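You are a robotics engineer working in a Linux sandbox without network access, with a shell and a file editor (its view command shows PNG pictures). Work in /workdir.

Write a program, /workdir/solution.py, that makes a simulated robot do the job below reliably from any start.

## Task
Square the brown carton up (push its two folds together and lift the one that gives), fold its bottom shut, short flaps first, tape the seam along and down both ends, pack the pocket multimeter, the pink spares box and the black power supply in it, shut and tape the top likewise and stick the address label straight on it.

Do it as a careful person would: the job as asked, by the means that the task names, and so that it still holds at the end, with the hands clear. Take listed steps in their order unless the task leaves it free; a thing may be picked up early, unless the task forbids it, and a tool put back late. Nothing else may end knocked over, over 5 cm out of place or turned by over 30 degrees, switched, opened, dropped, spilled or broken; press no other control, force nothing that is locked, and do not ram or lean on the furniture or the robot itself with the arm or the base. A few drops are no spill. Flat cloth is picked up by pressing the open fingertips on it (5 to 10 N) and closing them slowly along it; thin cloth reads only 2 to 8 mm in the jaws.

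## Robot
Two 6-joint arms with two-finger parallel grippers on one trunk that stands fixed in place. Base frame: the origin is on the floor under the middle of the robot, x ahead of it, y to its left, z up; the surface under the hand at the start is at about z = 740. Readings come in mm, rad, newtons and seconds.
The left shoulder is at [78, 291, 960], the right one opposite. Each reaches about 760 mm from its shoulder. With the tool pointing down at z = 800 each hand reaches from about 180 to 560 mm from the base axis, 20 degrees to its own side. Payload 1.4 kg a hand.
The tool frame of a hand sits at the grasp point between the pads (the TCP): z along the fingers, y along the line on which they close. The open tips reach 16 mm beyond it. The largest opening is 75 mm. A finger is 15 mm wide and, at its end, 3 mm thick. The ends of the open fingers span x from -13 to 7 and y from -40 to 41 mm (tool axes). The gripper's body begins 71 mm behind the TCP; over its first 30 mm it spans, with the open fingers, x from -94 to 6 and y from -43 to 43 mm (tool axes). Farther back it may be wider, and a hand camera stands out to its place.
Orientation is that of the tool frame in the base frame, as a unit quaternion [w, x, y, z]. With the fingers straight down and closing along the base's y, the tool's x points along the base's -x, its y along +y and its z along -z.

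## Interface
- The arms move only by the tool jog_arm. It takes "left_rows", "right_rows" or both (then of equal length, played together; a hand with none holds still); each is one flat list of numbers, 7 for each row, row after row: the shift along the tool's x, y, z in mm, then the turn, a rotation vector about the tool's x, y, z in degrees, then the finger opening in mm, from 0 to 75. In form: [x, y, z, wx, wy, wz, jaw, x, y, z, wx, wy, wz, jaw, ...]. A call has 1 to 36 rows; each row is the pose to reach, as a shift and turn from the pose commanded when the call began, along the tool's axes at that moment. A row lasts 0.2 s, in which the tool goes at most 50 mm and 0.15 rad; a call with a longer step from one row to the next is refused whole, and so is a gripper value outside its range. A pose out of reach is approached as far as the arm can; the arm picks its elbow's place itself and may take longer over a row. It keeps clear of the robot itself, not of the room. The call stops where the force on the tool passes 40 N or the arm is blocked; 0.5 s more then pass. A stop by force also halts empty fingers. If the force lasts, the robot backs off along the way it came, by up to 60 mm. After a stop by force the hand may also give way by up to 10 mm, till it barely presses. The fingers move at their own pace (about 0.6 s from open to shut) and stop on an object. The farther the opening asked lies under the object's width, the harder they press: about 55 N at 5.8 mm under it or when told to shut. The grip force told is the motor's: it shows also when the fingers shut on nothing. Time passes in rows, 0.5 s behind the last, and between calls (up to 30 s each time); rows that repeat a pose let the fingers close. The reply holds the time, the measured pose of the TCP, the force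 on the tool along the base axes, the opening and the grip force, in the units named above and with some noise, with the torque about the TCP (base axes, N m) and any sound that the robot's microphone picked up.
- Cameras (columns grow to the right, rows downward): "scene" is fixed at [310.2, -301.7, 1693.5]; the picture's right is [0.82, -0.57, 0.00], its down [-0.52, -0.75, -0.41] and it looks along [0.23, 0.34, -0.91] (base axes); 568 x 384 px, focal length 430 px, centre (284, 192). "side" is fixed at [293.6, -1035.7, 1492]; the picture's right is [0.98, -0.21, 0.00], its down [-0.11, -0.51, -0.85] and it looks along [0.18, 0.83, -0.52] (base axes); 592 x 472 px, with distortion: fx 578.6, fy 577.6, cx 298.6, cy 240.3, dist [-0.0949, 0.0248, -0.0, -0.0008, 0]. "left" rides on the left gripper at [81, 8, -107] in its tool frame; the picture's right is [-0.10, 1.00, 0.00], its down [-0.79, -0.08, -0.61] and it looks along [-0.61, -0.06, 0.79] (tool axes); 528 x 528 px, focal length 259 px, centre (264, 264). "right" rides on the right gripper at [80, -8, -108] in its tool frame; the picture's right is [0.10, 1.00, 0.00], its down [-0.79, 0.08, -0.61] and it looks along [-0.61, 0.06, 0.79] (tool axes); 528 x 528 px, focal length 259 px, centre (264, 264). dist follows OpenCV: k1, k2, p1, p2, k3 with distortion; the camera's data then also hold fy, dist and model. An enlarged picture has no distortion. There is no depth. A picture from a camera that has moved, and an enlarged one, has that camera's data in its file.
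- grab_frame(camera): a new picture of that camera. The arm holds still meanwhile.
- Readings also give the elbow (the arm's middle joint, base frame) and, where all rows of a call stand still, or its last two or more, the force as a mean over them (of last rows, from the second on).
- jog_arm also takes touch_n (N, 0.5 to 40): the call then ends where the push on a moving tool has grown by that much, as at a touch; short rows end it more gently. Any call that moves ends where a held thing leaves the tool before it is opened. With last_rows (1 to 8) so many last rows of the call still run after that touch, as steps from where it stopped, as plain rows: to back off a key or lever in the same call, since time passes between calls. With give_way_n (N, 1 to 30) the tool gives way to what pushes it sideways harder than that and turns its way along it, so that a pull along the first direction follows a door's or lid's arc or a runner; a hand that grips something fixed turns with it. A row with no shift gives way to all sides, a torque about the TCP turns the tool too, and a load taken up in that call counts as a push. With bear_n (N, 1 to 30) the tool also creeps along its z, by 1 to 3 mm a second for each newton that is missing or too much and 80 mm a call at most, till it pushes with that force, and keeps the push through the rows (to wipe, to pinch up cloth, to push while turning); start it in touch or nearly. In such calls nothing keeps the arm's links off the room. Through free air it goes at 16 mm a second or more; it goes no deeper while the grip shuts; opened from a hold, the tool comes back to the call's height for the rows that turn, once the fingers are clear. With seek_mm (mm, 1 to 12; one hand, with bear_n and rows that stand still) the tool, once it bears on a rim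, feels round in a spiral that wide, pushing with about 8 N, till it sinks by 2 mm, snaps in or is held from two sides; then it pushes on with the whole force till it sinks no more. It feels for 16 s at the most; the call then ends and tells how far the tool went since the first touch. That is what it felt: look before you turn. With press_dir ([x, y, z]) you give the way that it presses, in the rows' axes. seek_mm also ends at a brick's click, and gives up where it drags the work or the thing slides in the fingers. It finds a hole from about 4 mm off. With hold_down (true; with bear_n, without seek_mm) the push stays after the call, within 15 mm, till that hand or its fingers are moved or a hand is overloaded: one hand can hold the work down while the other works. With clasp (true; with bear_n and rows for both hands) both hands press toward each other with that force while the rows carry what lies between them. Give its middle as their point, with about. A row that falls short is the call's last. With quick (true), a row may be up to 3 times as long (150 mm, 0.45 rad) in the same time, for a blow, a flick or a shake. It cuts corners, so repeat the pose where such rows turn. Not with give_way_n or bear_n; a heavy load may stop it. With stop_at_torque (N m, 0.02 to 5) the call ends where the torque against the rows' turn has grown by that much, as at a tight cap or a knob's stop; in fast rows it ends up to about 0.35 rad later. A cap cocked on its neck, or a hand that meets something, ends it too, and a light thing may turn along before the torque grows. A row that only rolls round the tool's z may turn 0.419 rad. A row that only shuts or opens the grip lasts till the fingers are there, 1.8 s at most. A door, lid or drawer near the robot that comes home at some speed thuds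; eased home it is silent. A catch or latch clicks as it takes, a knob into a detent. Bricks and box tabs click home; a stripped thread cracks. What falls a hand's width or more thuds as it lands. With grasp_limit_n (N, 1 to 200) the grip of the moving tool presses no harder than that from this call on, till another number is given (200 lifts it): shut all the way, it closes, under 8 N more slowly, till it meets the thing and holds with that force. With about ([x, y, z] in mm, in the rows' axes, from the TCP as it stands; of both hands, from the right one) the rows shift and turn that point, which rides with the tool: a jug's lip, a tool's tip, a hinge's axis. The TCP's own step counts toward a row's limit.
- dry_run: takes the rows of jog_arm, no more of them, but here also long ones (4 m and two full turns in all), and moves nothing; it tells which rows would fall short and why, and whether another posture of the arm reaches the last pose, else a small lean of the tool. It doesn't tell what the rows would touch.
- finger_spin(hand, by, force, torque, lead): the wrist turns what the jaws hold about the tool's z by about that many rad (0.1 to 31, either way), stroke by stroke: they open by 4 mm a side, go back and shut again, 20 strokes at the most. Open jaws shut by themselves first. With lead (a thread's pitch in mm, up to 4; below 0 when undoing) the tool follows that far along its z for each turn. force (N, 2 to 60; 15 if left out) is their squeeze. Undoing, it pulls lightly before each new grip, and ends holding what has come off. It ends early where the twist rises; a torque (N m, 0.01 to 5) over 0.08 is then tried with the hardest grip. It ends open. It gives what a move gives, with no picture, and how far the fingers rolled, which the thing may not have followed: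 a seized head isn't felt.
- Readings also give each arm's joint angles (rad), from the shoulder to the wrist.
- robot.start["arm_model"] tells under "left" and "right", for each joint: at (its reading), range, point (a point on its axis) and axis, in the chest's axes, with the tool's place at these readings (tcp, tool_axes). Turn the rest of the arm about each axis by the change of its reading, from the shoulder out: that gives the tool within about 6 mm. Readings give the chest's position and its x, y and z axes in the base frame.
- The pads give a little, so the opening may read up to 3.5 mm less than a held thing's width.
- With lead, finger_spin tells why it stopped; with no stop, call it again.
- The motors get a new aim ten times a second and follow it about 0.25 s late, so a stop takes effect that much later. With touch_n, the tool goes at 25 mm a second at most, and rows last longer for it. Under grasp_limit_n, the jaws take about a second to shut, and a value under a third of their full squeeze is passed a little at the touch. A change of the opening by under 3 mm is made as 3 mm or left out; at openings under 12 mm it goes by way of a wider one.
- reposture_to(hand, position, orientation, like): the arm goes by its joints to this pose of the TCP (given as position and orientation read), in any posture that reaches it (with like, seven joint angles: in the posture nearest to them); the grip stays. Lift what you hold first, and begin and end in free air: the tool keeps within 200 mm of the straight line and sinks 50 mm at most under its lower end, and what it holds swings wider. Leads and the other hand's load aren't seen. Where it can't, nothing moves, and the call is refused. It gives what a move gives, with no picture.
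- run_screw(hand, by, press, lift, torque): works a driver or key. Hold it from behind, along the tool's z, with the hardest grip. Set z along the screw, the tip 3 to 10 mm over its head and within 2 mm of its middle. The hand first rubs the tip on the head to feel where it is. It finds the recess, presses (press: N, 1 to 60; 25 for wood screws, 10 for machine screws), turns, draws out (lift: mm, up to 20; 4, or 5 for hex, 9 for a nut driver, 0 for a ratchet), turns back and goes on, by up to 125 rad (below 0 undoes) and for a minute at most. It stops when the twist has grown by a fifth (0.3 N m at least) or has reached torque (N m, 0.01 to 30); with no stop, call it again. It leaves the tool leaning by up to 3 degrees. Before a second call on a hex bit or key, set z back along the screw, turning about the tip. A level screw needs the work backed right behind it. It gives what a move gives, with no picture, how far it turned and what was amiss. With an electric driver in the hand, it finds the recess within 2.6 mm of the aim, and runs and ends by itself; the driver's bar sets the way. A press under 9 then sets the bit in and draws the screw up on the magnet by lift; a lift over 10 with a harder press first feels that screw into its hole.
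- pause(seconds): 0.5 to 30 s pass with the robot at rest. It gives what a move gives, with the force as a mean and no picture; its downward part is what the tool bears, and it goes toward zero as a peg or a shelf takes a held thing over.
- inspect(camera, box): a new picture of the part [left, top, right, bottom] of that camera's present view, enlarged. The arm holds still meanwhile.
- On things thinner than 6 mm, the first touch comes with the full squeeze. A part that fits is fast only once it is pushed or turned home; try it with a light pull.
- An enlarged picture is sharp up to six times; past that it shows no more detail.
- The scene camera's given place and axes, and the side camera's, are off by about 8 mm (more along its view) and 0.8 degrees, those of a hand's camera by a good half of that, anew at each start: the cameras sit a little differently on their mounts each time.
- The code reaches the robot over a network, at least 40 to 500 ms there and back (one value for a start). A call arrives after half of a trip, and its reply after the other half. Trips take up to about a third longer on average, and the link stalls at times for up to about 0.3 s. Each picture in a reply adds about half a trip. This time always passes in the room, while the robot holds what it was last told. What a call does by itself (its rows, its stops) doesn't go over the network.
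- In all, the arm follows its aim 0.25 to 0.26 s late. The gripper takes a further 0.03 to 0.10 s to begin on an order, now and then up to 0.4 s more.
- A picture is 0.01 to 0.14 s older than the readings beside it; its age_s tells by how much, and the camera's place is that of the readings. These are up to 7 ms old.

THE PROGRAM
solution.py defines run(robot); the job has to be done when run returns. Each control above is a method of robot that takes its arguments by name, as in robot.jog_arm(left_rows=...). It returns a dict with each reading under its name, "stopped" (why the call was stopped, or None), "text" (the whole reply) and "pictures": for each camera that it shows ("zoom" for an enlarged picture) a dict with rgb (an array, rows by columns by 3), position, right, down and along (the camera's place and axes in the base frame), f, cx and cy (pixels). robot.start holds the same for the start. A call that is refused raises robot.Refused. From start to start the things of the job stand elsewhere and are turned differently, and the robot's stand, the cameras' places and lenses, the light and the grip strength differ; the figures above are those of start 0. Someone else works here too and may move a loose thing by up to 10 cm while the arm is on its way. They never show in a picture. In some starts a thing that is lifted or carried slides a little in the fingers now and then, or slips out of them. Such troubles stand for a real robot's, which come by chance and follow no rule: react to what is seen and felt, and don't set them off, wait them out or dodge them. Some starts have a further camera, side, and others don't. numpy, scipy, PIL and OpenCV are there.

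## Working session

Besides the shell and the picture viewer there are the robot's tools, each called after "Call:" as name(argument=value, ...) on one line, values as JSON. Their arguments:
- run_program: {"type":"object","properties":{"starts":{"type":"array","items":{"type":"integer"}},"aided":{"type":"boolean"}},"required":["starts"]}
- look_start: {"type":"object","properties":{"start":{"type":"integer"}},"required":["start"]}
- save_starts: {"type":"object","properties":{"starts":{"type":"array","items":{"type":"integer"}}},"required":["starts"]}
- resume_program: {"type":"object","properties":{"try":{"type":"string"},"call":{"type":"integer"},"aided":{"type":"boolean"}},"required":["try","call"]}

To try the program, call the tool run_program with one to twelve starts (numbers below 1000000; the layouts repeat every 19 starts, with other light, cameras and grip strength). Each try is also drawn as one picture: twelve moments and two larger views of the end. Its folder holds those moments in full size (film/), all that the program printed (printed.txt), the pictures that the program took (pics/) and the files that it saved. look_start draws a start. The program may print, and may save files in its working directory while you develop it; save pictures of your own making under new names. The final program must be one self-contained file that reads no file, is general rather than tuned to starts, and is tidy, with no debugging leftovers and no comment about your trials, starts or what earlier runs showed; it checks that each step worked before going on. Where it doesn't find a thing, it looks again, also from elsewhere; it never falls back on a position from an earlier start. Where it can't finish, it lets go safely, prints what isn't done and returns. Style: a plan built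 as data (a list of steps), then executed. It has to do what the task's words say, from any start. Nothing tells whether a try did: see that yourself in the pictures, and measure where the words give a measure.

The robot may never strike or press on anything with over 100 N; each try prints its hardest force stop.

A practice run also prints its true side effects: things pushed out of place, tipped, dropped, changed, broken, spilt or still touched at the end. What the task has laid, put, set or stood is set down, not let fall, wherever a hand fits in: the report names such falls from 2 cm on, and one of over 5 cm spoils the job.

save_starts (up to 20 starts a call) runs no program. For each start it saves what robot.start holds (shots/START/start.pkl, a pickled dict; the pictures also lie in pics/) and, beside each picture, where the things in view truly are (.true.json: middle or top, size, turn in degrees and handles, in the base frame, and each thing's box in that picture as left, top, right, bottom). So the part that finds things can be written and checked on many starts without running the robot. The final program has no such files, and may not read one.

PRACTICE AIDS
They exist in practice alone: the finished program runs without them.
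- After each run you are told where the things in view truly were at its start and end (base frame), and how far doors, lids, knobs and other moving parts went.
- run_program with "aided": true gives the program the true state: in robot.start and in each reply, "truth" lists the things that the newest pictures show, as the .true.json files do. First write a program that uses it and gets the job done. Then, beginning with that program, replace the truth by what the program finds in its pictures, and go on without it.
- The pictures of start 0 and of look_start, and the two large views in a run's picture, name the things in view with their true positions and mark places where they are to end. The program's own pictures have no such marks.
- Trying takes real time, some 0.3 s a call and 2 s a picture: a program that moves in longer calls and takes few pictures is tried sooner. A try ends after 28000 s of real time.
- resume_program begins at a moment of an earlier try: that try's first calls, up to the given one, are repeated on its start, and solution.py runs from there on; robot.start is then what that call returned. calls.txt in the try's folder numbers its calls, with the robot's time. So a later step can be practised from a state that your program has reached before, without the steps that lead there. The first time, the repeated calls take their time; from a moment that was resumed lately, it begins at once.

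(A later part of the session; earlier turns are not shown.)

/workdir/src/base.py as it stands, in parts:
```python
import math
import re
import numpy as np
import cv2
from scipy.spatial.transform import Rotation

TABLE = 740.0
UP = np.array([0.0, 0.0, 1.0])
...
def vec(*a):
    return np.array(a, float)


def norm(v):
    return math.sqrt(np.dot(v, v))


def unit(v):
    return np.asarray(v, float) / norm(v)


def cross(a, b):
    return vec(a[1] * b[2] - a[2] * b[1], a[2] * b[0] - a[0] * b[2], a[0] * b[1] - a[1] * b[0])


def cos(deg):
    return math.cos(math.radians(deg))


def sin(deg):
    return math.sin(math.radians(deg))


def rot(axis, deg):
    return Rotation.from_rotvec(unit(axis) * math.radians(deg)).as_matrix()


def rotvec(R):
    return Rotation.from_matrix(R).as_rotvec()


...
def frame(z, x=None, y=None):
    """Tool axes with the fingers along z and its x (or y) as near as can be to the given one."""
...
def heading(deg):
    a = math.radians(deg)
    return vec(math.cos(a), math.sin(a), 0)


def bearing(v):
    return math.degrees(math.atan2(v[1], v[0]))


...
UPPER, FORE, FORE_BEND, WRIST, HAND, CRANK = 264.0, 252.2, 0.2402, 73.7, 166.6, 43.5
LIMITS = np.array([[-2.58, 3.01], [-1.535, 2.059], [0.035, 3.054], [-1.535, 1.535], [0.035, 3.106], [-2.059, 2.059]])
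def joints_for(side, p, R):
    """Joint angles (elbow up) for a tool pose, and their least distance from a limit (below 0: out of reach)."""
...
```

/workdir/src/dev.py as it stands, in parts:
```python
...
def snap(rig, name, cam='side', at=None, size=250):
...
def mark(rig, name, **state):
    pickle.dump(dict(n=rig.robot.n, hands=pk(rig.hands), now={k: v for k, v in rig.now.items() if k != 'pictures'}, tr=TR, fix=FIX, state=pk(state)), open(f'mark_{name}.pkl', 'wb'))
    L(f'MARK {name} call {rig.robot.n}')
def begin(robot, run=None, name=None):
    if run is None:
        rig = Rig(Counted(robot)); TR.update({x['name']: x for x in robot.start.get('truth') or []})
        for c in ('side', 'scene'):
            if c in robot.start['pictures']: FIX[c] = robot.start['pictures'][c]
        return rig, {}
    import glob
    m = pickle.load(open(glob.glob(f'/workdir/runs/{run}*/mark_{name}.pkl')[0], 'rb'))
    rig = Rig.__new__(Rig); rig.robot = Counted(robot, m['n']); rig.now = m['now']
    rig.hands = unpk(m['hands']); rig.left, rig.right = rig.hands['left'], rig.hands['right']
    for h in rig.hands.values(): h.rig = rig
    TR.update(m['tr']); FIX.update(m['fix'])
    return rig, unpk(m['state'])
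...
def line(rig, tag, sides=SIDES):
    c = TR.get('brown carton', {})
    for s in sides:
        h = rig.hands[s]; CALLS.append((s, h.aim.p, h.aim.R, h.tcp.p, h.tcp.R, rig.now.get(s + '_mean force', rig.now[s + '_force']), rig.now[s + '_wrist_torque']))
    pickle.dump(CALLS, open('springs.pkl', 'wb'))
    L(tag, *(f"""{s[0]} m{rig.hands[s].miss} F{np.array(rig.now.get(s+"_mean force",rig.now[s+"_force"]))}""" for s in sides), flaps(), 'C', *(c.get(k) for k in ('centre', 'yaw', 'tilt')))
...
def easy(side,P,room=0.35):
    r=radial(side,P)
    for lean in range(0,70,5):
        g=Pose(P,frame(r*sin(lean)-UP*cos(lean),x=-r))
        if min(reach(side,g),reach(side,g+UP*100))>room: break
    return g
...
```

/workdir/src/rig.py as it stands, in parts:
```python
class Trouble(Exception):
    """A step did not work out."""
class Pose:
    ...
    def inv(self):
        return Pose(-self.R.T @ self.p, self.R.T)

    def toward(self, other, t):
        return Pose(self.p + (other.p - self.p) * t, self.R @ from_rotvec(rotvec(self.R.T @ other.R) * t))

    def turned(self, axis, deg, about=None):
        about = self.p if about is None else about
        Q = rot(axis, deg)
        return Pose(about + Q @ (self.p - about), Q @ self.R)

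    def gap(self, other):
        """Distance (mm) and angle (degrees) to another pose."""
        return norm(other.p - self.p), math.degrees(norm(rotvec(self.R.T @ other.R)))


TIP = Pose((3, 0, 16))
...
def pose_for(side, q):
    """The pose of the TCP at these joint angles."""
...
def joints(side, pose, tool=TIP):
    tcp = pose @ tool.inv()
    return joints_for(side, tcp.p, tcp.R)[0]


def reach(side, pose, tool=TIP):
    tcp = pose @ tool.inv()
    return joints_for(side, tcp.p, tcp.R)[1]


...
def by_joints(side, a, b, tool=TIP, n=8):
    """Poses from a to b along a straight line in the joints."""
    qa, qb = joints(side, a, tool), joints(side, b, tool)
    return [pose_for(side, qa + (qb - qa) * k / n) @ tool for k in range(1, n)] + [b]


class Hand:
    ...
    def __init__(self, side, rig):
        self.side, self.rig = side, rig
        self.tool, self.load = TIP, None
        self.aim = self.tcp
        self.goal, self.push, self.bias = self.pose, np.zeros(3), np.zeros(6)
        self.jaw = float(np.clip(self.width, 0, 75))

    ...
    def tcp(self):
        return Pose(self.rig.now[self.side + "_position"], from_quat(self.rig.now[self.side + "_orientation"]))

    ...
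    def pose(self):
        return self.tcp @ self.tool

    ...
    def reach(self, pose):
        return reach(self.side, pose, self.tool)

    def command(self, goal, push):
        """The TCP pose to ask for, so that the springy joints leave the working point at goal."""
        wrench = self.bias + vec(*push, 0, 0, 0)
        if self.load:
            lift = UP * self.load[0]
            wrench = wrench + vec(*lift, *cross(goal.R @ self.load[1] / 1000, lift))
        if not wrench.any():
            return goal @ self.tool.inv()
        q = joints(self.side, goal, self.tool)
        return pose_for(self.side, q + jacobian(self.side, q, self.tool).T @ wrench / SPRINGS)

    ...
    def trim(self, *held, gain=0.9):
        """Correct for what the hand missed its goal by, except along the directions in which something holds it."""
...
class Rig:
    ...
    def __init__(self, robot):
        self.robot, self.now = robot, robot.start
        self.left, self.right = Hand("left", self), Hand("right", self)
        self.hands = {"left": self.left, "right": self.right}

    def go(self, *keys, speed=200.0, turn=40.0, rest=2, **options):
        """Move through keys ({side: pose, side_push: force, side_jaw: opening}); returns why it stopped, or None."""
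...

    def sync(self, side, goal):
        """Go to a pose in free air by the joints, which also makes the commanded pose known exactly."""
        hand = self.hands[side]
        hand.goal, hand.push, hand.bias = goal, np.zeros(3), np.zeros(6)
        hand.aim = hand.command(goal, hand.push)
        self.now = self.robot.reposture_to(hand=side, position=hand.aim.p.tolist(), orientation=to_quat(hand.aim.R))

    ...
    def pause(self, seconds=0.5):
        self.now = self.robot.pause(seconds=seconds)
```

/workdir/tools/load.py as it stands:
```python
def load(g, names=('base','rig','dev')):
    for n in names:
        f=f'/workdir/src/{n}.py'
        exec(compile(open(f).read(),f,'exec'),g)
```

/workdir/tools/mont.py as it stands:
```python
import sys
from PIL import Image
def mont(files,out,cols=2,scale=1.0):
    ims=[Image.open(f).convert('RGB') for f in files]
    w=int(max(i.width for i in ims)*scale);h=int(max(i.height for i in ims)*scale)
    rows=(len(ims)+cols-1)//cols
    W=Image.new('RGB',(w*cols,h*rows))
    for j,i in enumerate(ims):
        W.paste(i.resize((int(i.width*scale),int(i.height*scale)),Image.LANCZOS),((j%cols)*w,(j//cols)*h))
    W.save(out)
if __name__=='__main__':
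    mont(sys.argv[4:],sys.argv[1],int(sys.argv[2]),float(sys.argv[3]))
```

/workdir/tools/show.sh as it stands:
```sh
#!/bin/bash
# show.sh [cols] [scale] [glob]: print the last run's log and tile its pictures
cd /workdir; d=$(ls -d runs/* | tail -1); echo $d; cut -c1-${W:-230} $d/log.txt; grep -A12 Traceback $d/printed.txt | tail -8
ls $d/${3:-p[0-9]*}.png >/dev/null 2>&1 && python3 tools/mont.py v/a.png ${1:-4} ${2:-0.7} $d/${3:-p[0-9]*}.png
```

View /workdir/v/a.png

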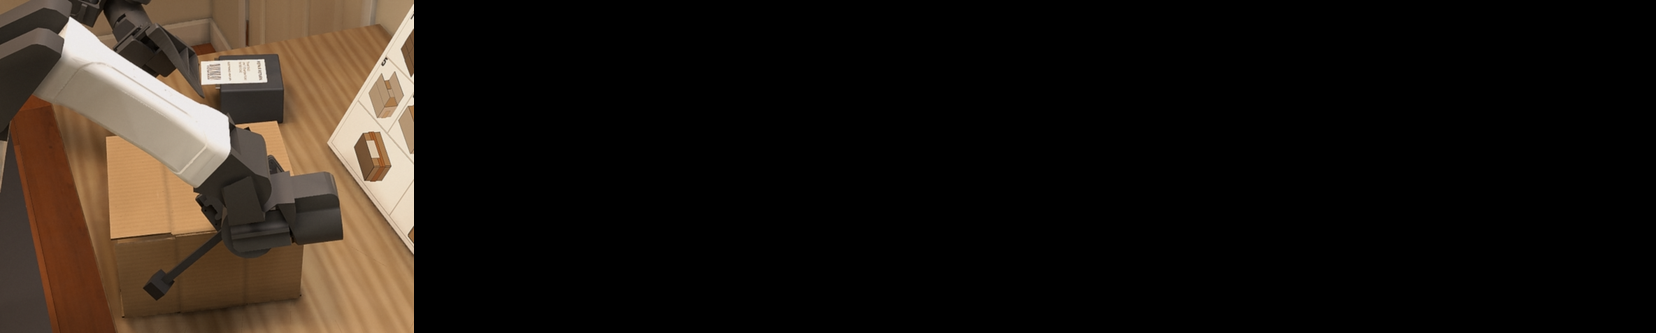

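```bash
cd /workdir && cp solution.py /tmp/turn1.py && cat > solution.py <<'EOF'
import sys; sys.path.insert(0,'/workdir/tools')
from load import load; load(globals())
def run(robot):
    rig,S=begin(robot,'025','held'); l,r=rig.left,rig.right
    u=heading(-92); t=cross(UP,u)
    def chk(tag):
        line(rig,tag); e=np.degrees(rotvec(l.pose.R@l.goal.R.T)); L('    rot',e,'q',np.degrees(rig.now['left_joint angles']),'T',rig.now['left_wrist_torque'],rig.now['text'].count('slid'))
        return norm(r.pose.p-l.pose.p)>208
    for k in range(3):
        rig.pause(5)
        if not chk('wait'): return
    for d in (t*30,-t*30):
        rig.go({'left':l.goal+d,'right':r.goal+d},speed=80)
        if not chk('shift'): return
    snap(rig,'held','left')
    for k in range(30):
        rig.go({'left':l.goal.turned(-u,3)},rest=0)
        if not chk(f'turn{3*k+3}'): return
        if k%4==3: snap(rig,'held','left')
EOF
```

```text
(no output)
```

Call:
resume_program(try="025_start10", call=46, aided=true)

```text
start 10: the program ran to its end; ended at 105 s after 8 calls; force stops 0; side effects: none; picture: runs/026_start10/film.png
truly, at the start (base frame, mm): brown carton middle [430.0, -145.0, 742.0], turned -79.0 degrees; pocket multimeter middle [382.0, 202.0, 754.0], turned -12.0 degrees; brown carton inside top [389.0, -154.0, 818.0], turned -79.0 degrees; pink spares box middle [331.0, 70.0, 754.0], turned -5.0 degrees; black power supply middle [424.0, 75.0, 755.0], turned 140.0 degrees; address label middle [557.0, 225.0, 815.0], turned -106.0 degrees; brown carton left bottom flap middle [343.0, -127.0, 748.0], turned to 0.0 degrees (shut 90.0, open 0.0); brown carton front bottom flap middle [346.0, -162.0, 742.0], turned to 0.0 degrees (shut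 90.0, open 0.0); brown carton left wall middle [423.0, -111.0, 748.0], turned to 2.0 degrees (shut 90.0, open 0.0); brown carton left top flap middle [504.0, -95.0, 748.0], turned to 0.0 degrees (shut 90.0, open 0.0); brown carton front top flap middle [515.0, -129.0, 742.0], turned to 0.0 degrees (shut 90.0, open 0.0); brown carton back bottom flap middle [374.0, -309.0, 751.0], turned to 0.0 degrees (shut 90.0, open 0.0); brown carton back wall middle [459.0, -293.0, 751.0], turned to 178.0 degrees (shut 90.0, open 0.0); label feeder middle [582.0, 218.0, 777.0], turned -106.0 degrees; brown carton right bottom flap middle [385.0, -343.0, 744.0], turned to -0.0 degrees (shut 90.0, open 0.0); brown carton right wall middle [466.0, -327.0, 744.0], turned to 2.0 degrees (shut 90.0, open 0.0)
truly, at the end (base frame, mm): brown carton middle [399.0, -118.0, 742.0], turned -93.0 degrees; pocket multimeter middle [382.0, 202.0, 754.0], turned -12.0 degrees; pink spares box middle [331.0, 70.0, 754.0], turned -5.0 degrees; black power supply middle [425.0, 77.0, 755.0], turned 140.0 degrees; address label middle [557.0, 225.0, 815.0], turned -106.0 degrees; brown carton left wall middle [404.0, -12.0, 819.0], turned to 85.8 degrees (shut 90.0, open 0.0); brown carton right wall middle [393.0, -235.0, 818.0], turned to 85.8 degrees (shut 90.0, open 0.0); brown carton back wall middle [398.0, -129.0, 895.0], turned to 94.2 degrees (shut 90.0, open 0.0); brown carton left top flap middle [486.0, -16.0, 819.0], turned to 0.0 degrees (shut 90.0, open 0.0); brown carton right bottom flap middle [311.0, -231.0, 818.0], turned to -0.0 degrees (shut 90.0, open 0.0); brown carton left bottom flap middle [322.0, -8.0, 819.0], turned to -0.0 degrees (shut 90.0, open 0.0); brown carton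 back bottom flap middle [312.0, -124.0, 895.0], turned to 0.0 degrees (shut 90.0, open 0.0); brown carton right top flap middle [476.0, -239.0, 818.0], turned to -0.0 degrees (shut 90.0, open 0.0); brown carton back top flap middle [485.0, -133.0, 895.0], turned to 0.2 degrees (shut 90.0, open 0.0); brown carton front top flap middle [485.0, -122.0, 743.0], turned to 0.9 degrees (shut 90.0, open 0.0); brown carton front bottom flap middle [313.0, -114.0, 742.0], turned to 0.8 degrees (shut 90.0, open 0.0)
truly, parts that move: brown carton left bottom flap turns from 90 (shut) to 0 (open) degrees: 0 at the start, 0 to 0 on the way, -0 at the end; brown carton front bottom flap turns from 90 (shut) to 0 (open) degrees: 0 at the start, 0 to 0.8 on the way, 0.8 at the end; brown carton left wall turns from 90 (shut) to 0 (open) degrees: 2 at the start, 2 to 90 on the way, 85.8 at the end; brown carton left top flap turns from 90 (shut) to 0 (open) degrees: 0 at the start, 0 to 0 on the way, 0 at the end; brown carton front top flap turns from 90 (shut) to 0 (open) degrees: 0 at the start, 0 to 0.9 on the way, 0.9 at the end; brown carton back bottom flap turns from 90 (shut) to 0 (open) degrees: 0 at the start, 0 to 0 on the way, 0 at the end; brown carton back wall turns from 90 (shut) to 0 (open) degrees: 178 at the start, 90 to 178 on the way, 94.2 at the end; brown carton right bottom flap turns from 90 (shut) to 0 (open) degrees: -0 at the start, -0 to -0 on the way, -0 at the end
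```

```bash
cd /workdir && tools/show.sh 4 0.7 | awk 'NR<=12 || NR%6<2' | tail -36
```

```text
runs/026_start10
wait l m[ 0.9  0.9 -4.2] F[ 0.9  8.9 -2.2] r m[-2.7  0.8 -1.8] F[ 0.  -8.3 -1.6] lw=89 C [405.0, -128.0, 819.0] -93.0 1
    rot [ 0.1 -0.1  0.3] q [ 28.7  17.8   0.  137.9 -46.3  41.6 -61.3] T [-0.05, -0.04, -0.01] 0
wait l m[ 1.   0.8 -4. ] F[ 0.9  8.8 -1.9] r m[-2.6  0.7 -1.7] F[ 0.1 -8.5 -1.4] lw=89 C [405.0, -128.0, 819.0] -93.0 1
    rot [ 0.1 -0.1  0.3] q [ 28.7  17.8   0.  137.9 -46.3  41.6 -61.3] T [-0.01, -0.05, -0.06] 0
wait l m[ 1.3  0.7 -3.9] F[ 0.8  8.8 -1.7] r m[-2.4  0.7 -1.6] F[ 0.2 -8.5 -1.1] lw=89 C [405.0, -128.0, 819.0] -93.0 1
    rot [ 0.1 -0.1  0.3] q [ 28.7  17.8   0.  137.9 -46.3  41.6 -61.3] T [-0.06, -0.06, -0.03] 0
shift l m[ 1.1  0.7 -4.6] F[-1.9  8.8  0.1] r m[-3.1  0.8 -0.7] F[-3.1 -6.5 -0.5] lw=89 C [434.0, -130.0, 820.0] -93.0 1
    rot [0.5 0.6 0.8] q [ 26.7  21.7   0.  130.9 -41.7  40.2 -62.2] T [0.0, -0.04, 0.05] 0
shift l m[ 1.6  1.1 -4.7] F[ 3.1  7.2 -1.7] r m[-2.   0.8 -1.3] F[ 1.6 -8.9 -1.3] lw=89 C [405.0, -128.0, 818.0] -93.0 1
    rot [0.3 0.5 0.3] q [ 28.6  17.9   0.  137.6 -45.6  41.5 -61.1] T [-0.03, 0.02, -0.01] 0
turn3 l m[ 2.7  0.8 -3.6] F[ 0.1  8.7 -3.7] r m[-2.   0.8 -1.3] F[ 1.7 -8.3 -1.4] lw=90 C [402.0, -128.0, 818.0] -93.0 3
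    rot [ 0.6 -0.6  0.5] q [ 28.5  17.3   0.  136.4 -42.8  41.4 -60.1] T [-0.04, -0.05, -0.06] 0
```

```bash
cd /workdir && tail -4 runs/026_start10/log.txt | cut -c1-200; tail -9 runs/026_start10/calls.txt; cat runs/026_start10/printed.txt | tail; tools/show.sh 1 1.5 >/dev/null
```

```text
turn3 l m[ 2.7  0.8 -3.6] F[ 0.1  8.7 -3.7] r m[-2.   0.8 -1.3] F[ 1.7 -8.3 -1.4] lw=90 C [402.0, -128.0, 818.0] -93.0 3
    rot [ 0.6 -0.6  0.5] q [ 28.5  17.3   0.  136.4 -42.8  41.4 -60.1] T [-0.04, -0.05, -0.06] 0
turn6 l m[-1.  -6.3  5.7] F[-2.8  1.8  1.6] r m[-4.6  8.1  5.4] F[ 2.2 -2.   0.1] ft=1 lw=86 C [401.0, -119.0, 743.0] -93.0 1
    rot [-1.  -2.2 -1.4] q [ 28.6  16.9   0.  134.9 -41.6  39.1 -58.5] T [0.09, 0.02, 0.06] 0
46 82.5 s jog_arm
47 88.1 s pause
48 93.8 s pause
49 99.5 s pause
50 101.0 s jog_arm
51 102.5 s jog_arm
52 102.6 s grab_frame
53 103.8 s jog_arm
54 104.7 s jog_arm
```

View /workdir/v/a.png

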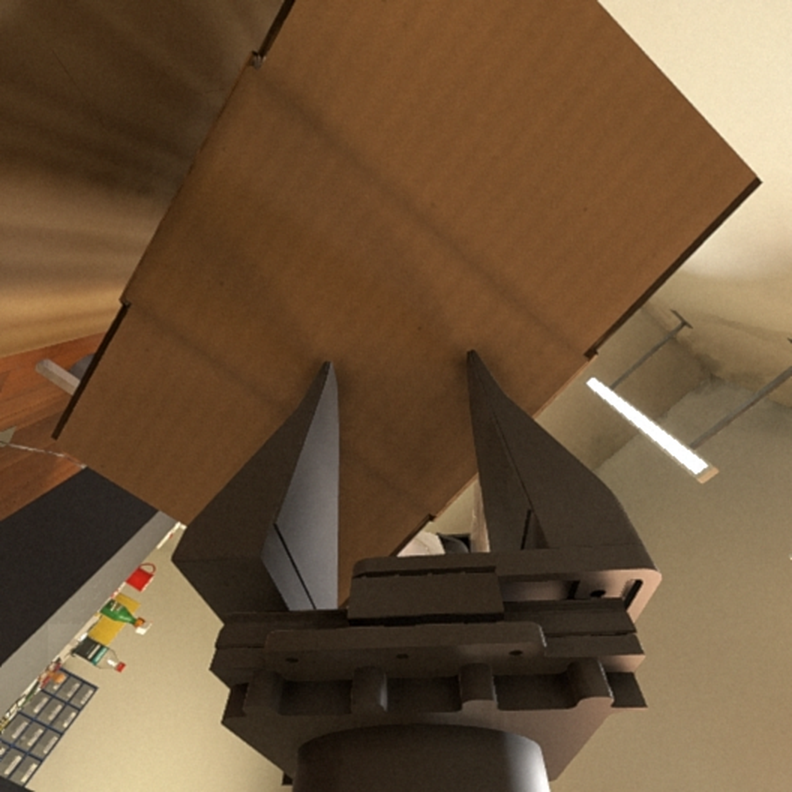

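```bash
cd /workdir && cp /tmp/turn1.py solution.py && python3 - <<'EOF'
s=open('solution.py').read()
s=s.replace("snap(rig,tag+'lost','side',X.p,280); return","rig.go(K(X,30,0),speed=60); return False")
s=s.replace("        if i==1: mark(rig,'held')\n","").replace("if i in (3,5,9): snap(rig,tag+'turn','right'); snap(rig,tag+'turn','left')","if i in (3,5): snap(rig,tag+'turn','side',X.p,280)")
s=s.replace("[mid(k/16,top) for k in (2,4,6,8,10,12,14,16)]","[mid(k/4,top) for k in range(1,5)]")
s=s.replace("snap(rig,tag+'free','side',X.p,280)","snap(rig,tag+'free','side',X.p,280); return True")
s=s.replace("    turn_over(rig,c,u,vec(410,-120,864),heading(-85),90)\n","""    for k in range(4):
        a,b=(vec(*TR[f'brown carton {s} wall']['centre']) for s in SIDES) if k else (c-u*110,c+u*110)
        if turn_over(rig,(a+b)/2,unit((b-a)*vec(1,1,0)),vec(410,-120,864),heading(-85),90): break
""")
s=s.replace("    L(TR['brown carton'],TR['brown carton inside'])\n","")
open('solution.py','w').write(s)
EOF
python3 tools/fake.py
```

```text
fake ok
```

Call:
resume_program(try="019_start10", call=37, aided=true)

```text
start 10: the program ran to its end; ended at 114 s after 29 calls; force stops 0; side effects: none; picture: runs/027_start10/film.png
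truly, at the start (base frame, mm): brown carton middle [430.0, -145.0, 742.0], turned -79.0 degrees; pocket multimeter middle [382.0, 202.0, 754.0], turned -12.0 degrees; brown carton inside top [389.0, -154.0, 818.0], turned -79.0 degrees; pink spares box middle [331.0, 70.0, 754.0], turned -5.0 degrees; black power supply middle [424.0, 75.0, 755.0], turned 140.0 degrees; address label middle [557.0, 225.0, 815.0], turned -106.0 degrees; brown carton left bottom flap middle [343.0, -127.0, 748.0], turned to 0.0 degrees (shut 90.0, open 0.0); brown carton front bottom flap middle [346.0, -162.0, 742.0], turned to 0.0 degrees (shut 90.0, open 0.0); brown carton left wall middle [423.0, -111.0, 748.0], turned to 2.0 degrees (shut 90.0, open 0.0); brown carton left top flap middle [504.0, -95.0, 748.0], turned to 0.0 degrees (shut 90.0, open 0.0); brown carton front top flap middle [515.0, -129.0, 742.0], turned to 0.0 degrees (shut 90.0, open 0.0); brown carton back bottom flap middle [374.0, -309.0, 751.0], turned to 0.0 degrees (shut 90.0, open 0.0); brown carton back wall middle [459.0, -293.0, 751.0], turned to 178.0 degrees (shut 90.0, open 0.0); label feeder middle [582.0, 218.0, 777.0], turned -106.0 degrees; brown carton right bottom flap middle [385.0, -343.0, 744.0], turned to -0.0 degrees (shut 90.0, open 0.0); brown carton right wall middle [466.0, -327.0, 744.0], turned to 2.0 degrees (shut 90.0, open 0.0)
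truly, at the end (base frame, mm): brown carton middle [404.0, -97.0, 742.0], turned -66.0 degrees; pocket multimeter middle [382.0, 202.0, 754.0], turned -12.0 degrees; pink spares box middle [331.0, 70.0, 754.0], turned -5.0 degrees; black power supply middle [424.0, 79.0, 755.0], turned 138.0 degrees; address label middle [557.0, 225.0, 815.0], turned -106.0 degrees; brown carton left top flap middle [444.0, 15.0, 815.0], turned to 0.8 degrees (shut 90.0, open 0.0); brown carton right bottom flap middle [385.0, -256.0, 813.0], turned to 0.0 degrees (shut 90.0, open 0.0); brown carton right wall middle [460.0, -222.0, 814.0], turned to 70.1 degrees (shut 90.0, open 0.0); brown carton left wall middle [368.0, -18.0, 815.0], turned to 70.1 degrees (shut 90.0, open 0.0); brown carton back wall middle [425.0, -143.0, 887.0], turned to 109.9 degrees (shut 90.0, open 0.0); brown carton back bottom flap middle [346.0, -179.0, 887.0], turned to 0.1 degrees (shut 90.0, open 0.0); brown carton right top flap middle [535.0, -188.0, 813.0], turned to -0.0 degrees (shut 90.0, open 0.0); brown carton back top flap middle [503.0, -108.0, 886.0], turned to 0.2 degrees (shut 90.0, open 0.0); brown carton front top flap middle [483.0, -62.0, 743.0], turned to 1.2 degrees (shut 90.0, open 0.0); brown carton left bottom flap middle [293.0, -52.0, 815.0], turned to -0.0 degrees (shut 90.0, open 0.0); brown carton front bottom flap middle [325.0, -132.0, 742.0], turned to 0.6 degrees (shut 90.0, open 0.0)
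truly, parts that move: brown carton left bottom flap turns from 90 (shut) to 0 (open) degrees: 0 at the start, 0 to 0 on the way, -0 at the end; brown carton front bottom flap turns from 90 (shut) to 0 (open) degrees: 0 at the start, 0 to 0.7 on the way, 0.6 at the end; brown carton left wall turns from 90 (shut) to 0 (open) degrees: 2 at the start, 2 to 89.8 on the way, 70.1 at the end; brown carton left top flap turns from 90 (shut) to 0 (open) degrees: 0 at the start, -0.2 to 0.8 on the way, 0.8 at the end; brown carton front top flap turns from 90 (shut) to 0 (open) degrees: 0 at the start, 0 to 4.7 on the way, 1.2 at the end; brown carton back bottom flap turns from 90 (shut) to 0 (open) degrees: 0 at the start, 0 to 0.1 on the way, 0.1 at the end; brown carton back wall turns from 90 (shut) to 0 (open) degrees: 178 at the start, 90.2 to 178 on the way, 109.9 at the end; brown carton right bottom flap turns from 90 (shut) to 0 (open) degrees: -0 at the start, -0 to -0 on the way, 0 at the end
```

```bash
cd /workdir && tools/show.sh 3 0.7 | grep -vE "^(beside|near|touch|clasp|driver|tail|  span)"
```

```text
runs/027_start10
p0 l m[-0.1  0.4 -2.2] F[ 2.4  7.8 -2.7] r m[-2.6  1.  -1.2] F[-0.2 -8.2 -2.1] lw=90 C [404.0, -128.0, 769.0] -93.0 0
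p1 l m[ 0.4  1.1 -3.7] F[ 0.4  8.3 -2.8] r m[-2.7  1.2 -1.5] F[-0.5 -7.8 -1.9] lw=90 C [403.0, -128.0, 818.0] -93.0 1
p2 l m[-0.8 -9.1 13.8] F[-3.2  1.   0.2] r m[-7.6 10.9  9. ] F[-2.2  1.7  0.1] fB=1 ft=1 lw=86 C [391.0, -121.0, 742.0] -94.0 0
p0 l m[-1.8 -1.6 -0.4] F[ 0.6  8.  -2.5] r m[-0.2 -0.7 -3.6] F[ 0.4 -7.2 -2.3] fB=1 ft=1 lw=86 C [394.0, -122.0, 770.0] -91.0 1
p1 l m[-1.7 -0.8 -1.3] F[ 0.2  7.6 -2.8] r m[-0.1 -0.7 -3.9] F[ 0.2 -6.6 -2.1] fB=1 ft=1 lw=86 C [394.0, -122.0, 821.0] -91.0 1
p2 l m[ 1.6 -1.6  3. ] F[-2.9  7.7 -0. ] r m[ 0.4 -1.8 -3.4] F[-2.1 -5.7 -0.6] fB=1 ft=1 lw=89 C [373.0, -123.0, 827.0] -90.0 22
p3 l m[ 1.9 -5.5  6.5] F[-3.9  5.  -0. ] r m[-0.8  0.3 -2.8] F[-1.9 -2.9 -0.9] fB=1 ft=1 lw=71 C [359.0, -96.0, 809.0] -81.0 29
p4 l m[ 7.  -5.3  5.7] F[-3.1  2.7  1. ] r m[-3.9  5.   0.4] F[-2.5 -0.7 -0.7] fB=1 ft=2 lw=66 C [354.0, -92.0, 825.0] -78.0 41
p5 l m[ 8.  -5.2  2.8] F[-3.6  1.3  1.4] r m[-4.4  8.1  5.2] F[-2.1 -0.1  0.1] fB=1 ft=4 lw=61 C [360.0, -92.0, 829.0] -74.0 42
p6 l m[ 8.7 -6.   3.5] F[-1.2  1.4  2.4] r m[-4.9  8.2  6.1] F[-0.9 -1.1  0.5] fB=1 ft=5 lw=58 C [366.0, -94.0, 829.0] -73.0 44
p7 l m[ 9.7 -5.7  4.2] F[-0.   0.9  2.3] r m[-5.4  7.8  5.5] F[-0.8 -1.3  0.5] fB=1 ft=4 lw=56 C [371.0, -96.0, 829.0] -72.0 46
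free l m[ 3.9 -0.  -3.6] F[ 0.3 -0.5 -1.4] r m[ 2.7 -0.2 -0.2] F[-2.4  2.1  0.4] ft=1 lt=1 lw=70 C [404.0, -97.0, 742.0] -66.0 0
MARK stood call 66
```

```bash
cd /workdir
cat > solution.py <<'EOF'
import sys; sys.path.insert(0,'/workdir/tools')
from load import load; load(globals())
def flap_grip(H,u,p,psi=45):
    t=cross(UP,u); perp=t*sin(p)+UP*cos(p)
    return Pose(H-perp*56-u*20,frame(u*sin(psi)+perp*cos(psi),x=-u*cos(psi)+perp*sin(psi)))
def stand_up(rig,C,u,C2,u2,far=172):
    l=rig.left; t=cross(UP,u); t2=cross(UP,u2); l.use(Pose((0,0,0)))
    H=C-t*48+UP*75; g=flap_grip(H,u,122); low=g-UP*24; pre=low-low.R[:,2]*70
    rig.go(*[{'left':x,'left_jaw':65} for x in by_joints('left',l.goal,pre+UP*40,l.tool)],{'left':pre}); line(rig,'pre',['left'])
    l.trim(); rig.go({'left':low},speed=80); line(rig,'in',['left']); snap(rig,'in','left')
    rig.go({'left':g,'left_jaw':0},speed=40,rest=5,grasp_limit_n=20); line(rig,'grip',['left']); L('width',l.width); snap(rig,'grip','side',C,280)
    E=C2-t2*76; E[2]=TABLE; r=math.hypot(far,152); a0=math.degrees(math.atan2(152,far))
    at=lambda a:E+t2*r*sin(a)+UP*r*cos(a)
    rig.go({'left':flap_grip(H+UP*60,u,130)},{'left':flap_grip(at(0)+UP*15,u2,165)},speed=80,turn=25); line(rig,'up',['left']); snap(rig,'up','side',C,280)
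    for k,p in ((.3,180),(.6,190),(.8,190),(1,185)):
        rig.go({'left':flap_grip(at(a0*k),u2,p)},speed=60,turn=25); line(rig,f'arc{k}',['left'])
    snap(rig,'down','side',C,280)
    g=flap_grip(at(a0),u2,180); rig.go({'left':g},{'left_jaw':30,'rows':3},{'left':g-g.R[:,2]*80},speed=80); line(rig,'off',['left']); l.use(TIP)
    snap(rig,'off','side',C,280)
def run(robot):
    rig,S=begin(robot,'019','square'); c=vec(*TR['brown carton']['centre']); u=heading(TR['brown carton']['yaw']); c[2]=819
    rig.go({'left':rig.left.goal+(-u*15+UP*50),'right':rig.right.goal+u*20},{'left':rig.left.goal+(-u*35+UP*120),'right':easy('right',vec(350,-400,950))})
    stand_up(rig,c,u,vec(420,-120,864),heading(-65))
    mark(rig,'stood')
EOF
python3 tools/fake.py
```

```text
fake ok
```

Call:
resume_program(try="019_start10", call=37, aided=true)

```text
start 10: the program ran to its end; ended at 94 s after 15 calls; force stops 0; side effects: none; picture: runs/028_start10/film.png
truly, at the start (base frame, mm): brown carton middle [430.0, -145.0, 742.0], turned -79.0 degrees; pocket multimeter middle [382.0, 202.0, 754.0], turned -12.0 degrees; brown carton inside top [389.0, -154.0, 818.0], turned -79.0 degrees; pink spares box middle [331.0, 70.0, 754.0], turned -5.0 degrees; black power supply middle [424.0, 75.0, 755.0], turned 140.0 degrees; address label middle [557.0, 225.0, 815.0], turned -106.0 degrees; brown carton left bottom flap middle [343.0, -127.0, 748.0], turned to 0.0 degrees (shut 90.0, open 0.0); brown carton front bottom flap middle [346.0, -162.0, 742.0], turned to 0.0 degrees (shut 90.0, open 0.0); brown carton left wall middle [423.0, -111.0, 748.0], turned to 2.0 degrees (shut 90.0, open 0.0); brown carton left top flap middle [504.0, -95.0,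 748.0], turned to 0.0 degrees (shut 90.0, open 0.0); brown carton front top flap middle [515.0, -129.0, 742.0], turned to 0.0 degrees (shut 90.0, open 0.0); brown carton back bottom flap middle [374.0, -309.0, 751.0], turned to 0.0 degrees (shut 90.0, open 0.0); brown carton back wall middle [459.0, -293.0, 751.0], turned to 178.0 degrees (shut 90.0, open 0.0); label feeder middle [582.0, 218.0, 777.0], turned -106.0 degrees; brown carton right bottom flap middle [385.0, -343.0, 744.0], turned to -0.0 degrees (shut 90.0, open 0.0); brown carton right wall middle [466.0, -327.0, 744.0], turned to 2.0 degrees (shut 90.0, open 0.0)
truly, at the end (base frame, mm): brown carton middle [403.0, -141.0, 742.0], turned -87.0 degrees; pocket multimeter middle [382.0, 202.0, 754.0], turned -12.0 degrees; pink spares box middle [331.0, 70.0, 754.0], turned -5.0 degrees; black power supply middle [425.0, 77.0, 755.0], turned 140.0 degrees; address label middle [557.0, 225.0, 815.0], turned -106.0 degrees; brown carton right bottom flap middle [328.0, -276.0, 816.0], turned to -0.0 degrees (shut 90.0, open 0.0); brown carton back top flap middle [491.0, -175.0, 890.0], turned to 0.1 degrees (shut 90.0, open 0.0); brown carton left top flap middle [480.0, -44.0, 817.0], turned to 0.0 degrees (shut 90.0, open 0.0); brown carton right wall middle [410.0, -272.0, 816.0], turned to 75.2 degrees (shut 90.0, open 0.0); brown carton back wall middle [405.0, -179.0, 891.0], turned to 104.8 degrees (shut 90.0, open 0.0); brown carton left wall middle [398.0, -49.0, 817.0], turned to 75.2 degrees (shut 90.0, open 0.0); brown carton back bottom flap middle [319.0, -184.0, 891.0], turned to -0.8 degrees (shut 90.0, open 0.0); brown carton right top flap middle [492.0, -268.0, 816.0], turned to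 -0.0 degrees (shut 90.0, open 0.0); brown carton left bottom flap middle [316.0, -53.0, 817.0], turned to -0.0 degrees (shut 90.0, open 0.0); blue tape gun middle [481.0, -481.0, 769.0], turned 35.0 degrees; brown carton front top flap middle [489.0, -137.0, 742.0], turned to 0.5 degrees (shut 90.0, open 0.0)
truly, parts that move: brown carton left bottom flap turns from 90 (shut) to 0 (open) degrees: 0 at the start, 0 to 0 on the way, -0 at the end; brown carton front bottom flap turns from 90 (shut) to 0 (open) degrees: 0 at the start, 0 to 1.1 on the way, 1.1 at the end; brown carton left wall turns from 90 (shut) to 0 (open) degrees: 2 at the start, 2 to 89.8 on the way, 75.2 at the end; brown carton left top flap turns from 90 (shut) to 0 (open) degrees: 0 at the start, 0 to 0 on the way, 0 at the end; brown carton front top flap turns from 90 (shut) to 0 (open) degrees: 0 at the start, 0 to 0.5 on the way, 0.5 at the end; brown carton back bottom flap turns from 90 (shut) to 0 (open) degrees: 0 at the start, -0.8 to 0 on the way, -0.8 at the end; brown carton back wall turns from 90 (shut) to 0 (open) degrees: 178 at the start, 90.2 to 178 on the way, 104.8 at the end; brown carton right bottom flap turns from 90 (shut) to 0 (open) degrees: -0 at the start, -0 to -0 on the way, -0 at the end
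```

```bash
cd /workdir && tools/show.sh 3 0.7
```

```text
runs/028_start10
pre l m[-0.4  0.   1. ] F[-0.4 -0.1  1.7] lw=71 C [401.0, -127.0, 742.0] -91.0 0
in l m[ 0.4  0.5 -0.4] F[-1.2  2.2  1.1] lw=71 C [401.0, -127.0, 742.0] -91.0 0
grip l m[-0.7  0.6 -3.6] F[ 0.   0.2 -0.9] kB=-1 lw=73 C [399.0, -130.0, 750.0] -89.0 4
width 38.5
up l m[ 9.3 -7.9  6.3] F[-2.7  4.2 -2. ] kB=-1 fB=1 lw=75 C [403.0, -141.0, 742.0] -87.0 0
arc0.3 l m[16.  -8.2  6.4] F[-3.2  3.3 -1.7] kB=-1 fB=1 lw=75 C [403.0, -141.0, 742.0] -87.0 0
arc0.6 l m[21.4 -7.3  6.2] F[-3.6  2.8 -1.1] kB=-1 fB=1 lw=75 C [403.0, -141.0, 742.0] -87.0 0
arc0.8 l m[21.  -7.1  5.8] F[-4.9  2.8 -1.8] kB=-1 fB=1 lw=75 C [403.0, -141.0, 742.0] -87.0 0
arc1 l m[17.7 -7.6  7.9] F[-0.1  0.2  1.4] kB=-1 fB=1 lw=75 C [403.0, -141.0, 742.0] -87.0 0
off l m[18.6 -7.9  6.6] F[ 2.  -1.7  0. ] kB=-1 fB=1 lw=75 C [403.0, -141.0, 742.0] -87.0 0
MARK stood call 52
```

View /workdir/v/a.png

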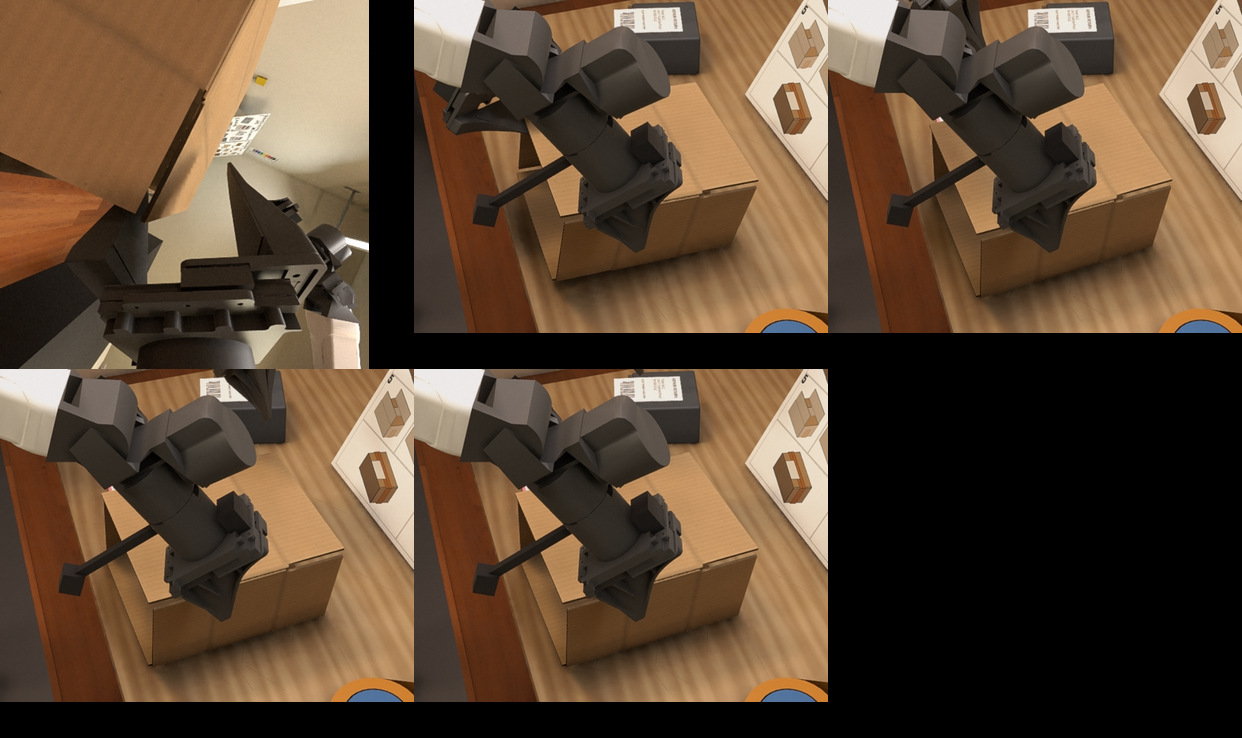

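```bash
cd /workdir && cat > src/world.py <<'EOF'
class Box:
    def __init__(self, pose, size):
        self.pose, self.half = pose, np.array(size, float) / 2

    def distance(self, points):
        q = np.abs((points - self.pose.p) @ self.pose.R) - self.half
        return np.linalg.norm(np.maximum(q, 0), axis=-1) + np.minimum(q.max(-1), 0)


def block(pose, x, y, z):
    """A box given by its spans along the axes of a pose."""
    spans = np.array([x, y, z], float)
    return Box(pose @ Pose(spans.mean(1)), np.abs(spans[:, 1] - spans[:, 0]))


def level(p, yaw):
    return Pose(p, rot(UP, yaw))


def string_of_balls(a, b, radius, step=None):
    n = max(1, math.ceil(norm(np.subtract(b, a)) / (step or radius)))
    return np.column_stack([np.linspace(a, b, n + 1), np.full(n + 1, radius)])


@functools.lru_cache(None)
def hand_balls(side, jaw):
    """The hand as balls (x, y, z, radius) in the TCP's axes."""
    eye = (86, 8 if side == "left" else -8, -114)
    parts = [string_of_balls((-43, 0, -120), (-43, 0, -165), 34), string_of_balls((-10, 0, -135), eye, 8, 16), [(*eye, 19)]]
    for s in (-1, 1):
        for f in np.linspace(0, 1, 8):
            for y in (jaw / 2 + 1.5, jaw / 2 + 1.5 + 20 * f):
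                parts.append(string_of_balls((6, s * y, 15 - 86 * f), (-7 - 86 * f, s * y, 15 - 86 * f), 1.5, 16))
        for y in (15, 42):
            parts.append(string_of_balls((-8, s * y, -86), (-80, s * y, -86), 15))
    return np.vstack(parts)


def arm_balls(side, tcp, jaw, carried=None):
    """Hand, wrist and arm as balls in the base frame."""
    balls = hand_balls(side, round(jaw / 5) * 5)
    if carried is not None:
        balls = np.vstack([balls, carried])
    q = joints_for(side, tcp.p, tcp.R)[0]
    r = heading(math.degrees(q[0]) * (-1 if side == "left" else 1))
    along = lambda pitch: r * math.sin(pitch) + UP * math.cos(pitch)
    elbow = vec(60, 300 if side == "left" else -300, 960) + r * 20 + along(q[1]) * UPPER
    knuckle = tcp @ vec(-CRANK, 0, -HAND)
    wrist = knuckle - along(q[1] + q[2] + q[3]) * WRIST
    return np.vstack([np.column_stack([tcp @ balls[:, :3], balls[:, 3]]),
                      string_of_balls(knuckle, wrist, 46), string_of_balls(wrist, elbow, 44)])


def clearance(balls, boxes):
    return min((np.min(b.distance(balls[:, :3]) - balls[:, 3]) for b in boxes), default=500.0)


def apart(balls, others):
    return np.min(cdist(balls[:, :3], others[:, :3]) - balls[:, 3:] - others[:, 3])


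TABLE_TOP = block(Pose((0, 0, 0)), (-500, 1500), (-1500, 1500), (0, TABLE))
STAND = block(Pose((0, 0, 0)), (-300, 150), (-450, 450), (0, 885))
EOF
python3 - <<'EOF'
s=open('/workdir/src/base.py').read()
s=s.replace("import math\nimport re\n","import functools\nimport itertools\nimport math\n").replace("from scipy.spatial.transform","from scipy.spatial.distance import cdist\nfrom scipy.spatial.transform")
open('/workdir/src/base.py','w').write(s)
s=open('/workdir/src/rig.py').read()
s=s.replace("self.tool, self.load = TIP, None\n","self.tool, self.load, self.carried = TIP, None, None\n")
s=s.replace('''    def command(self, goal, push):''','''    def balls(self, pose=None, jaw=None):
        return arm_balls(self.side, (pose or self.goal) @ self.tool.inv(), self.jaw if jaw is None else jaw, self.carried)

    def room(self, pose, jaw=None, but=(), alone=False):
        """How far the arm would be from the things around it and, unless alone, from the other arm."""
        balls = self.balls(pose, jaw)
        room = clearance(balls, [b for name, boxes in self.rig.world.items() if name not in but for b in boxes])
        other = self.rig.right if self is self.rig.left else self.rig.left
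        return room if alone else min(room, apart(balls, other.balls()) - 10)

    def command(self, goal, push):''')
s=s.replace('''        self.hands = {"left": self.left, "right": self.right}
''','''        self.hands = {"left": self.left, "right": self.right}
        self.world = {"table": [TABLE_TOP], "stand": [STAND]}
''')
s=s.replace('''    def sync(self, side, goal):''','''    def way(self, side, goal, jaw):
        """Poses that lead the hand to goal with the most room found."""
        hand, dice = self.hands[side], np.random.default_rng(0)
        start, jaw = hand.goal, max(jaw, hand.jaw)
        ends = [(p, min(25.0, hand.room(p, jaw) - 1)) for p in (start, goal)]

        def lack(poses, enough):
            worst = 0.0
            for p in poses:
                need = min([25.0] + [room + 0.25 * (d + 2 * a) for end, room in ends for d, a in [p.gap(end)]])
                worst = max(worst, need - hand.room(p, jaw), (min(0.06, hand.reach(goal)) - hand.reach(p)) * 300)
                if worst >= enough:
                    break
            return worst

        def straight(a, b):
            d, turn = a.gap(b)
            n = max(1, math.ceil(max(d / 20, turn / 6)))
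            return [a.toward(b, (k + 1) / n) for k in range(n)]

        def swung(a, b):
            swing = np.abs(joints(side, a, hand.tool) - joints(side, b, hand.tool)) @ vec(20, 15, 15, 10, 10, 6)
            return by_joints(side, a, b, hand.tool, max(1, math.ceil(swing)))

        def tries():
            if start.gap(goal)[1] < 45:
                yield straight(start, goal)
            yield swung(start, goal)
            out = lambda p, up, back: p + UP * up - (p @ hand.tool.inv()).R[:, 2] * back
            for k in range(150):
                size = min(1.0, 0.4 + k / 20)
                a, b = (out(p, *dice.uniform(0, (140, 80)) * size) for p in (start, goal))
                if k < 25:
                    yield straight(start, a) + swung(a, b) + straight(b, goal)
                else:
                    q = (joints(side, a, hand.tool) + joints(side, b, hand.tool)) / 2 + dice.normal(0, 0.35, 6)
                    via = pose_for(side, np.clip(q, LIMITS[:, 0] + 0.2, LIMITS[:, 1] - 0.2)) @ hand.tool
                    yield straight(start, a) + swung(a, via) + swung(via, b) + straight(b, goal)

        best, least = None, 15.0
        for poses in tries():
            short = lack(poses[::-1], least)
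            if short < least:
                best, least = poses, short
            if least < 1:
                break
        if best is None:
            raise Trouble(f"no free way for the {side} hand")
        return best

    def travel(self, side, goal, jaw=None, speed=230.0, **options):
        """Move one hand through free air."""
        hand = self.hands[side]
        jaw = hand.jaw if jaw is None else jaw
        hand.bias = np.zeros(6)
        keys = [{side: p, side + "_push": np.zeros(3), side + "_jaw": jaw} for p in self.way(side, goal, jaw)]
        why = self.go(*keys, speed=speed, **options)
        if why:
            raise Trouble(f"the {side} hand was stopped on its way: {why}")

    def sync(self, side, goal):''')
open('/workdir/src/rig.py','w').write(s)
s=open('/workdir/tools/load.py').read().replace("('base','rig','dev')","('base','rig','world','dev')"); open('/workdir/tools/load.py','w').write(s)
s=open('/workdir/src/dev.py').read()
s=s.replace("    for h in rig.hands.values(): h.rig = rig\n","    for h in rig.hands.values(): h.rig = rig; h.carried = getattr(h, 'carried', None)\n    rig.world = {'table': [TABLE_TOP], 'stand': [STAND]}\n")
s+='''
def true_world(rig):
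    for n in ('pocket multimeter','pink spares box','black power supply','label feeder','address label'):
        x=TR.get(n)
        if x: rig.world[n]=[Box(level(x['centre'],x['yaw']),x['size'])]
'''
open('/workdir/src/dev.py','w').write(s)
EOF
python3 - <<'EOF'
import json,glob
for c in ('scene','side'):
    for x in json.load(open(f'/workdir/shots/10/pics/000_{c}.true.json'))['things']:
        if 'flap' not in x['name'] and 'wall' not in x['name'] and c=='scene': print({k:v for k,v in x.items() if k!='box'})
import pickle
print(pickle.load(open('/workdir/runs/028_start10/mark_stood.pkl','rb'))['tr'].get('blue tape gun'))
EOF
```

```text
{'name': 'brown carton', 'centre': [430.0, -145.0, 742.0], 'size': [220.0, 96.0, 4.0], 'yaw': -79.0, 'tilt': 0, 'foot_top_z': [740.0, 743.0]}
{'name': 'pocket multimeter', 'centre': [382.0, 202.0, 754.0], 'size': [55.0, 105.0, 29.0], 'yaw': -12.0, 'tilt': 0, 'foot_top_z': [740.0, 769.0]}
{'name': 'brown carton inside', 'top': [389.0, -154.0, 818.0], 'size': [208.0, 138.0], 'yaw': -79.0}
{'name': 'pink spares box', 'centre': [331.0, 70.0, 754.0], 'size': [50.0, 90.0, 28.0], 'yaw': -5.0, 'tilt': 0, 'foot_top_z': [740.0, 768.0]}
{'name': 'black power supply', 'centre': [424.0, 75.0, 755.0], 'size': [45.0, 80.0, 30.0], 'yaw': 140.0, 'tilt': 0, 'foot_top_z': [740.0, 770.0]}
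{'name': 'address label', 'centre': [557.0, 225.0, 815.0], 'size': [76.0, 114.0, 0.0], 'yaw': -106.0, 'tilt': 0, 'foot_top_z': [814.0, 816.0]}
{'name': 'label feeder', 'centre': [582.0, 218.0, 777.0], 'size': [120.0, 118.0, 75.0], 'yaw': -106.0, 'tilt': 0, 'foot_top_z': [740.0, 815.0]}
{'name': 'blue tape gun', 'centre': [481.0, -481.0, 769.0], 'size': [307.0, 125.0, 58.0], 'yaw': 35.0, 'tilt': 0, 'foot_top_z': [740.0, 798.0], 'handles': [[415.0, -549.0, 769.0]]}
```

```bash
cd /workdir && python3 - <<'EOF'
s=open('solution.py').read()
s=s.replace("rig.go(*[{'left':x,'left_jaw':65} for x in by_joints('left',l.goal,pre+UP*40,l.tool)],{'left':pre})","t0=time.time(); rig.travel('left',pre,65); L(time.time()-t0,l.room(pre))")
s=s.replace("    rig.go({'left':rig.left.goal+(-u*15+UP*50),'right':rig.right.goal+u*20},{'left':rig.left.goal+(-u*35+UP*120),'right':easy('right',vec(350,-400,950))})\n",
"""    true_world(rig); rig.world['carton']=[block(level((*c[:2],TABLE),bearing(u)),(-114,114),(-124,124),(0,157))]
    rig.go({'left':rig.left.goal+(-u*15+UP*50),'right':rig.right.goal+u*20})
    rig.travel('right',easy('right',vec(350,-480,950)))
""")
s=s.replace("l.trim(); rig.go({'left':low}","rig.go({'left':low}")
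open('solution.py','w').write(s)
EOF
python3 tools/fake.py; head -2 /tmp/fake/log.txt
```

```text
fake ok
0.33885884284973145 17.3913157873518
pre l m[0. 0. 0.] F[ 0.4 -0.4 -1. ] lw=90 C [403.0, -128.0, 742.0] -92.0 0
```

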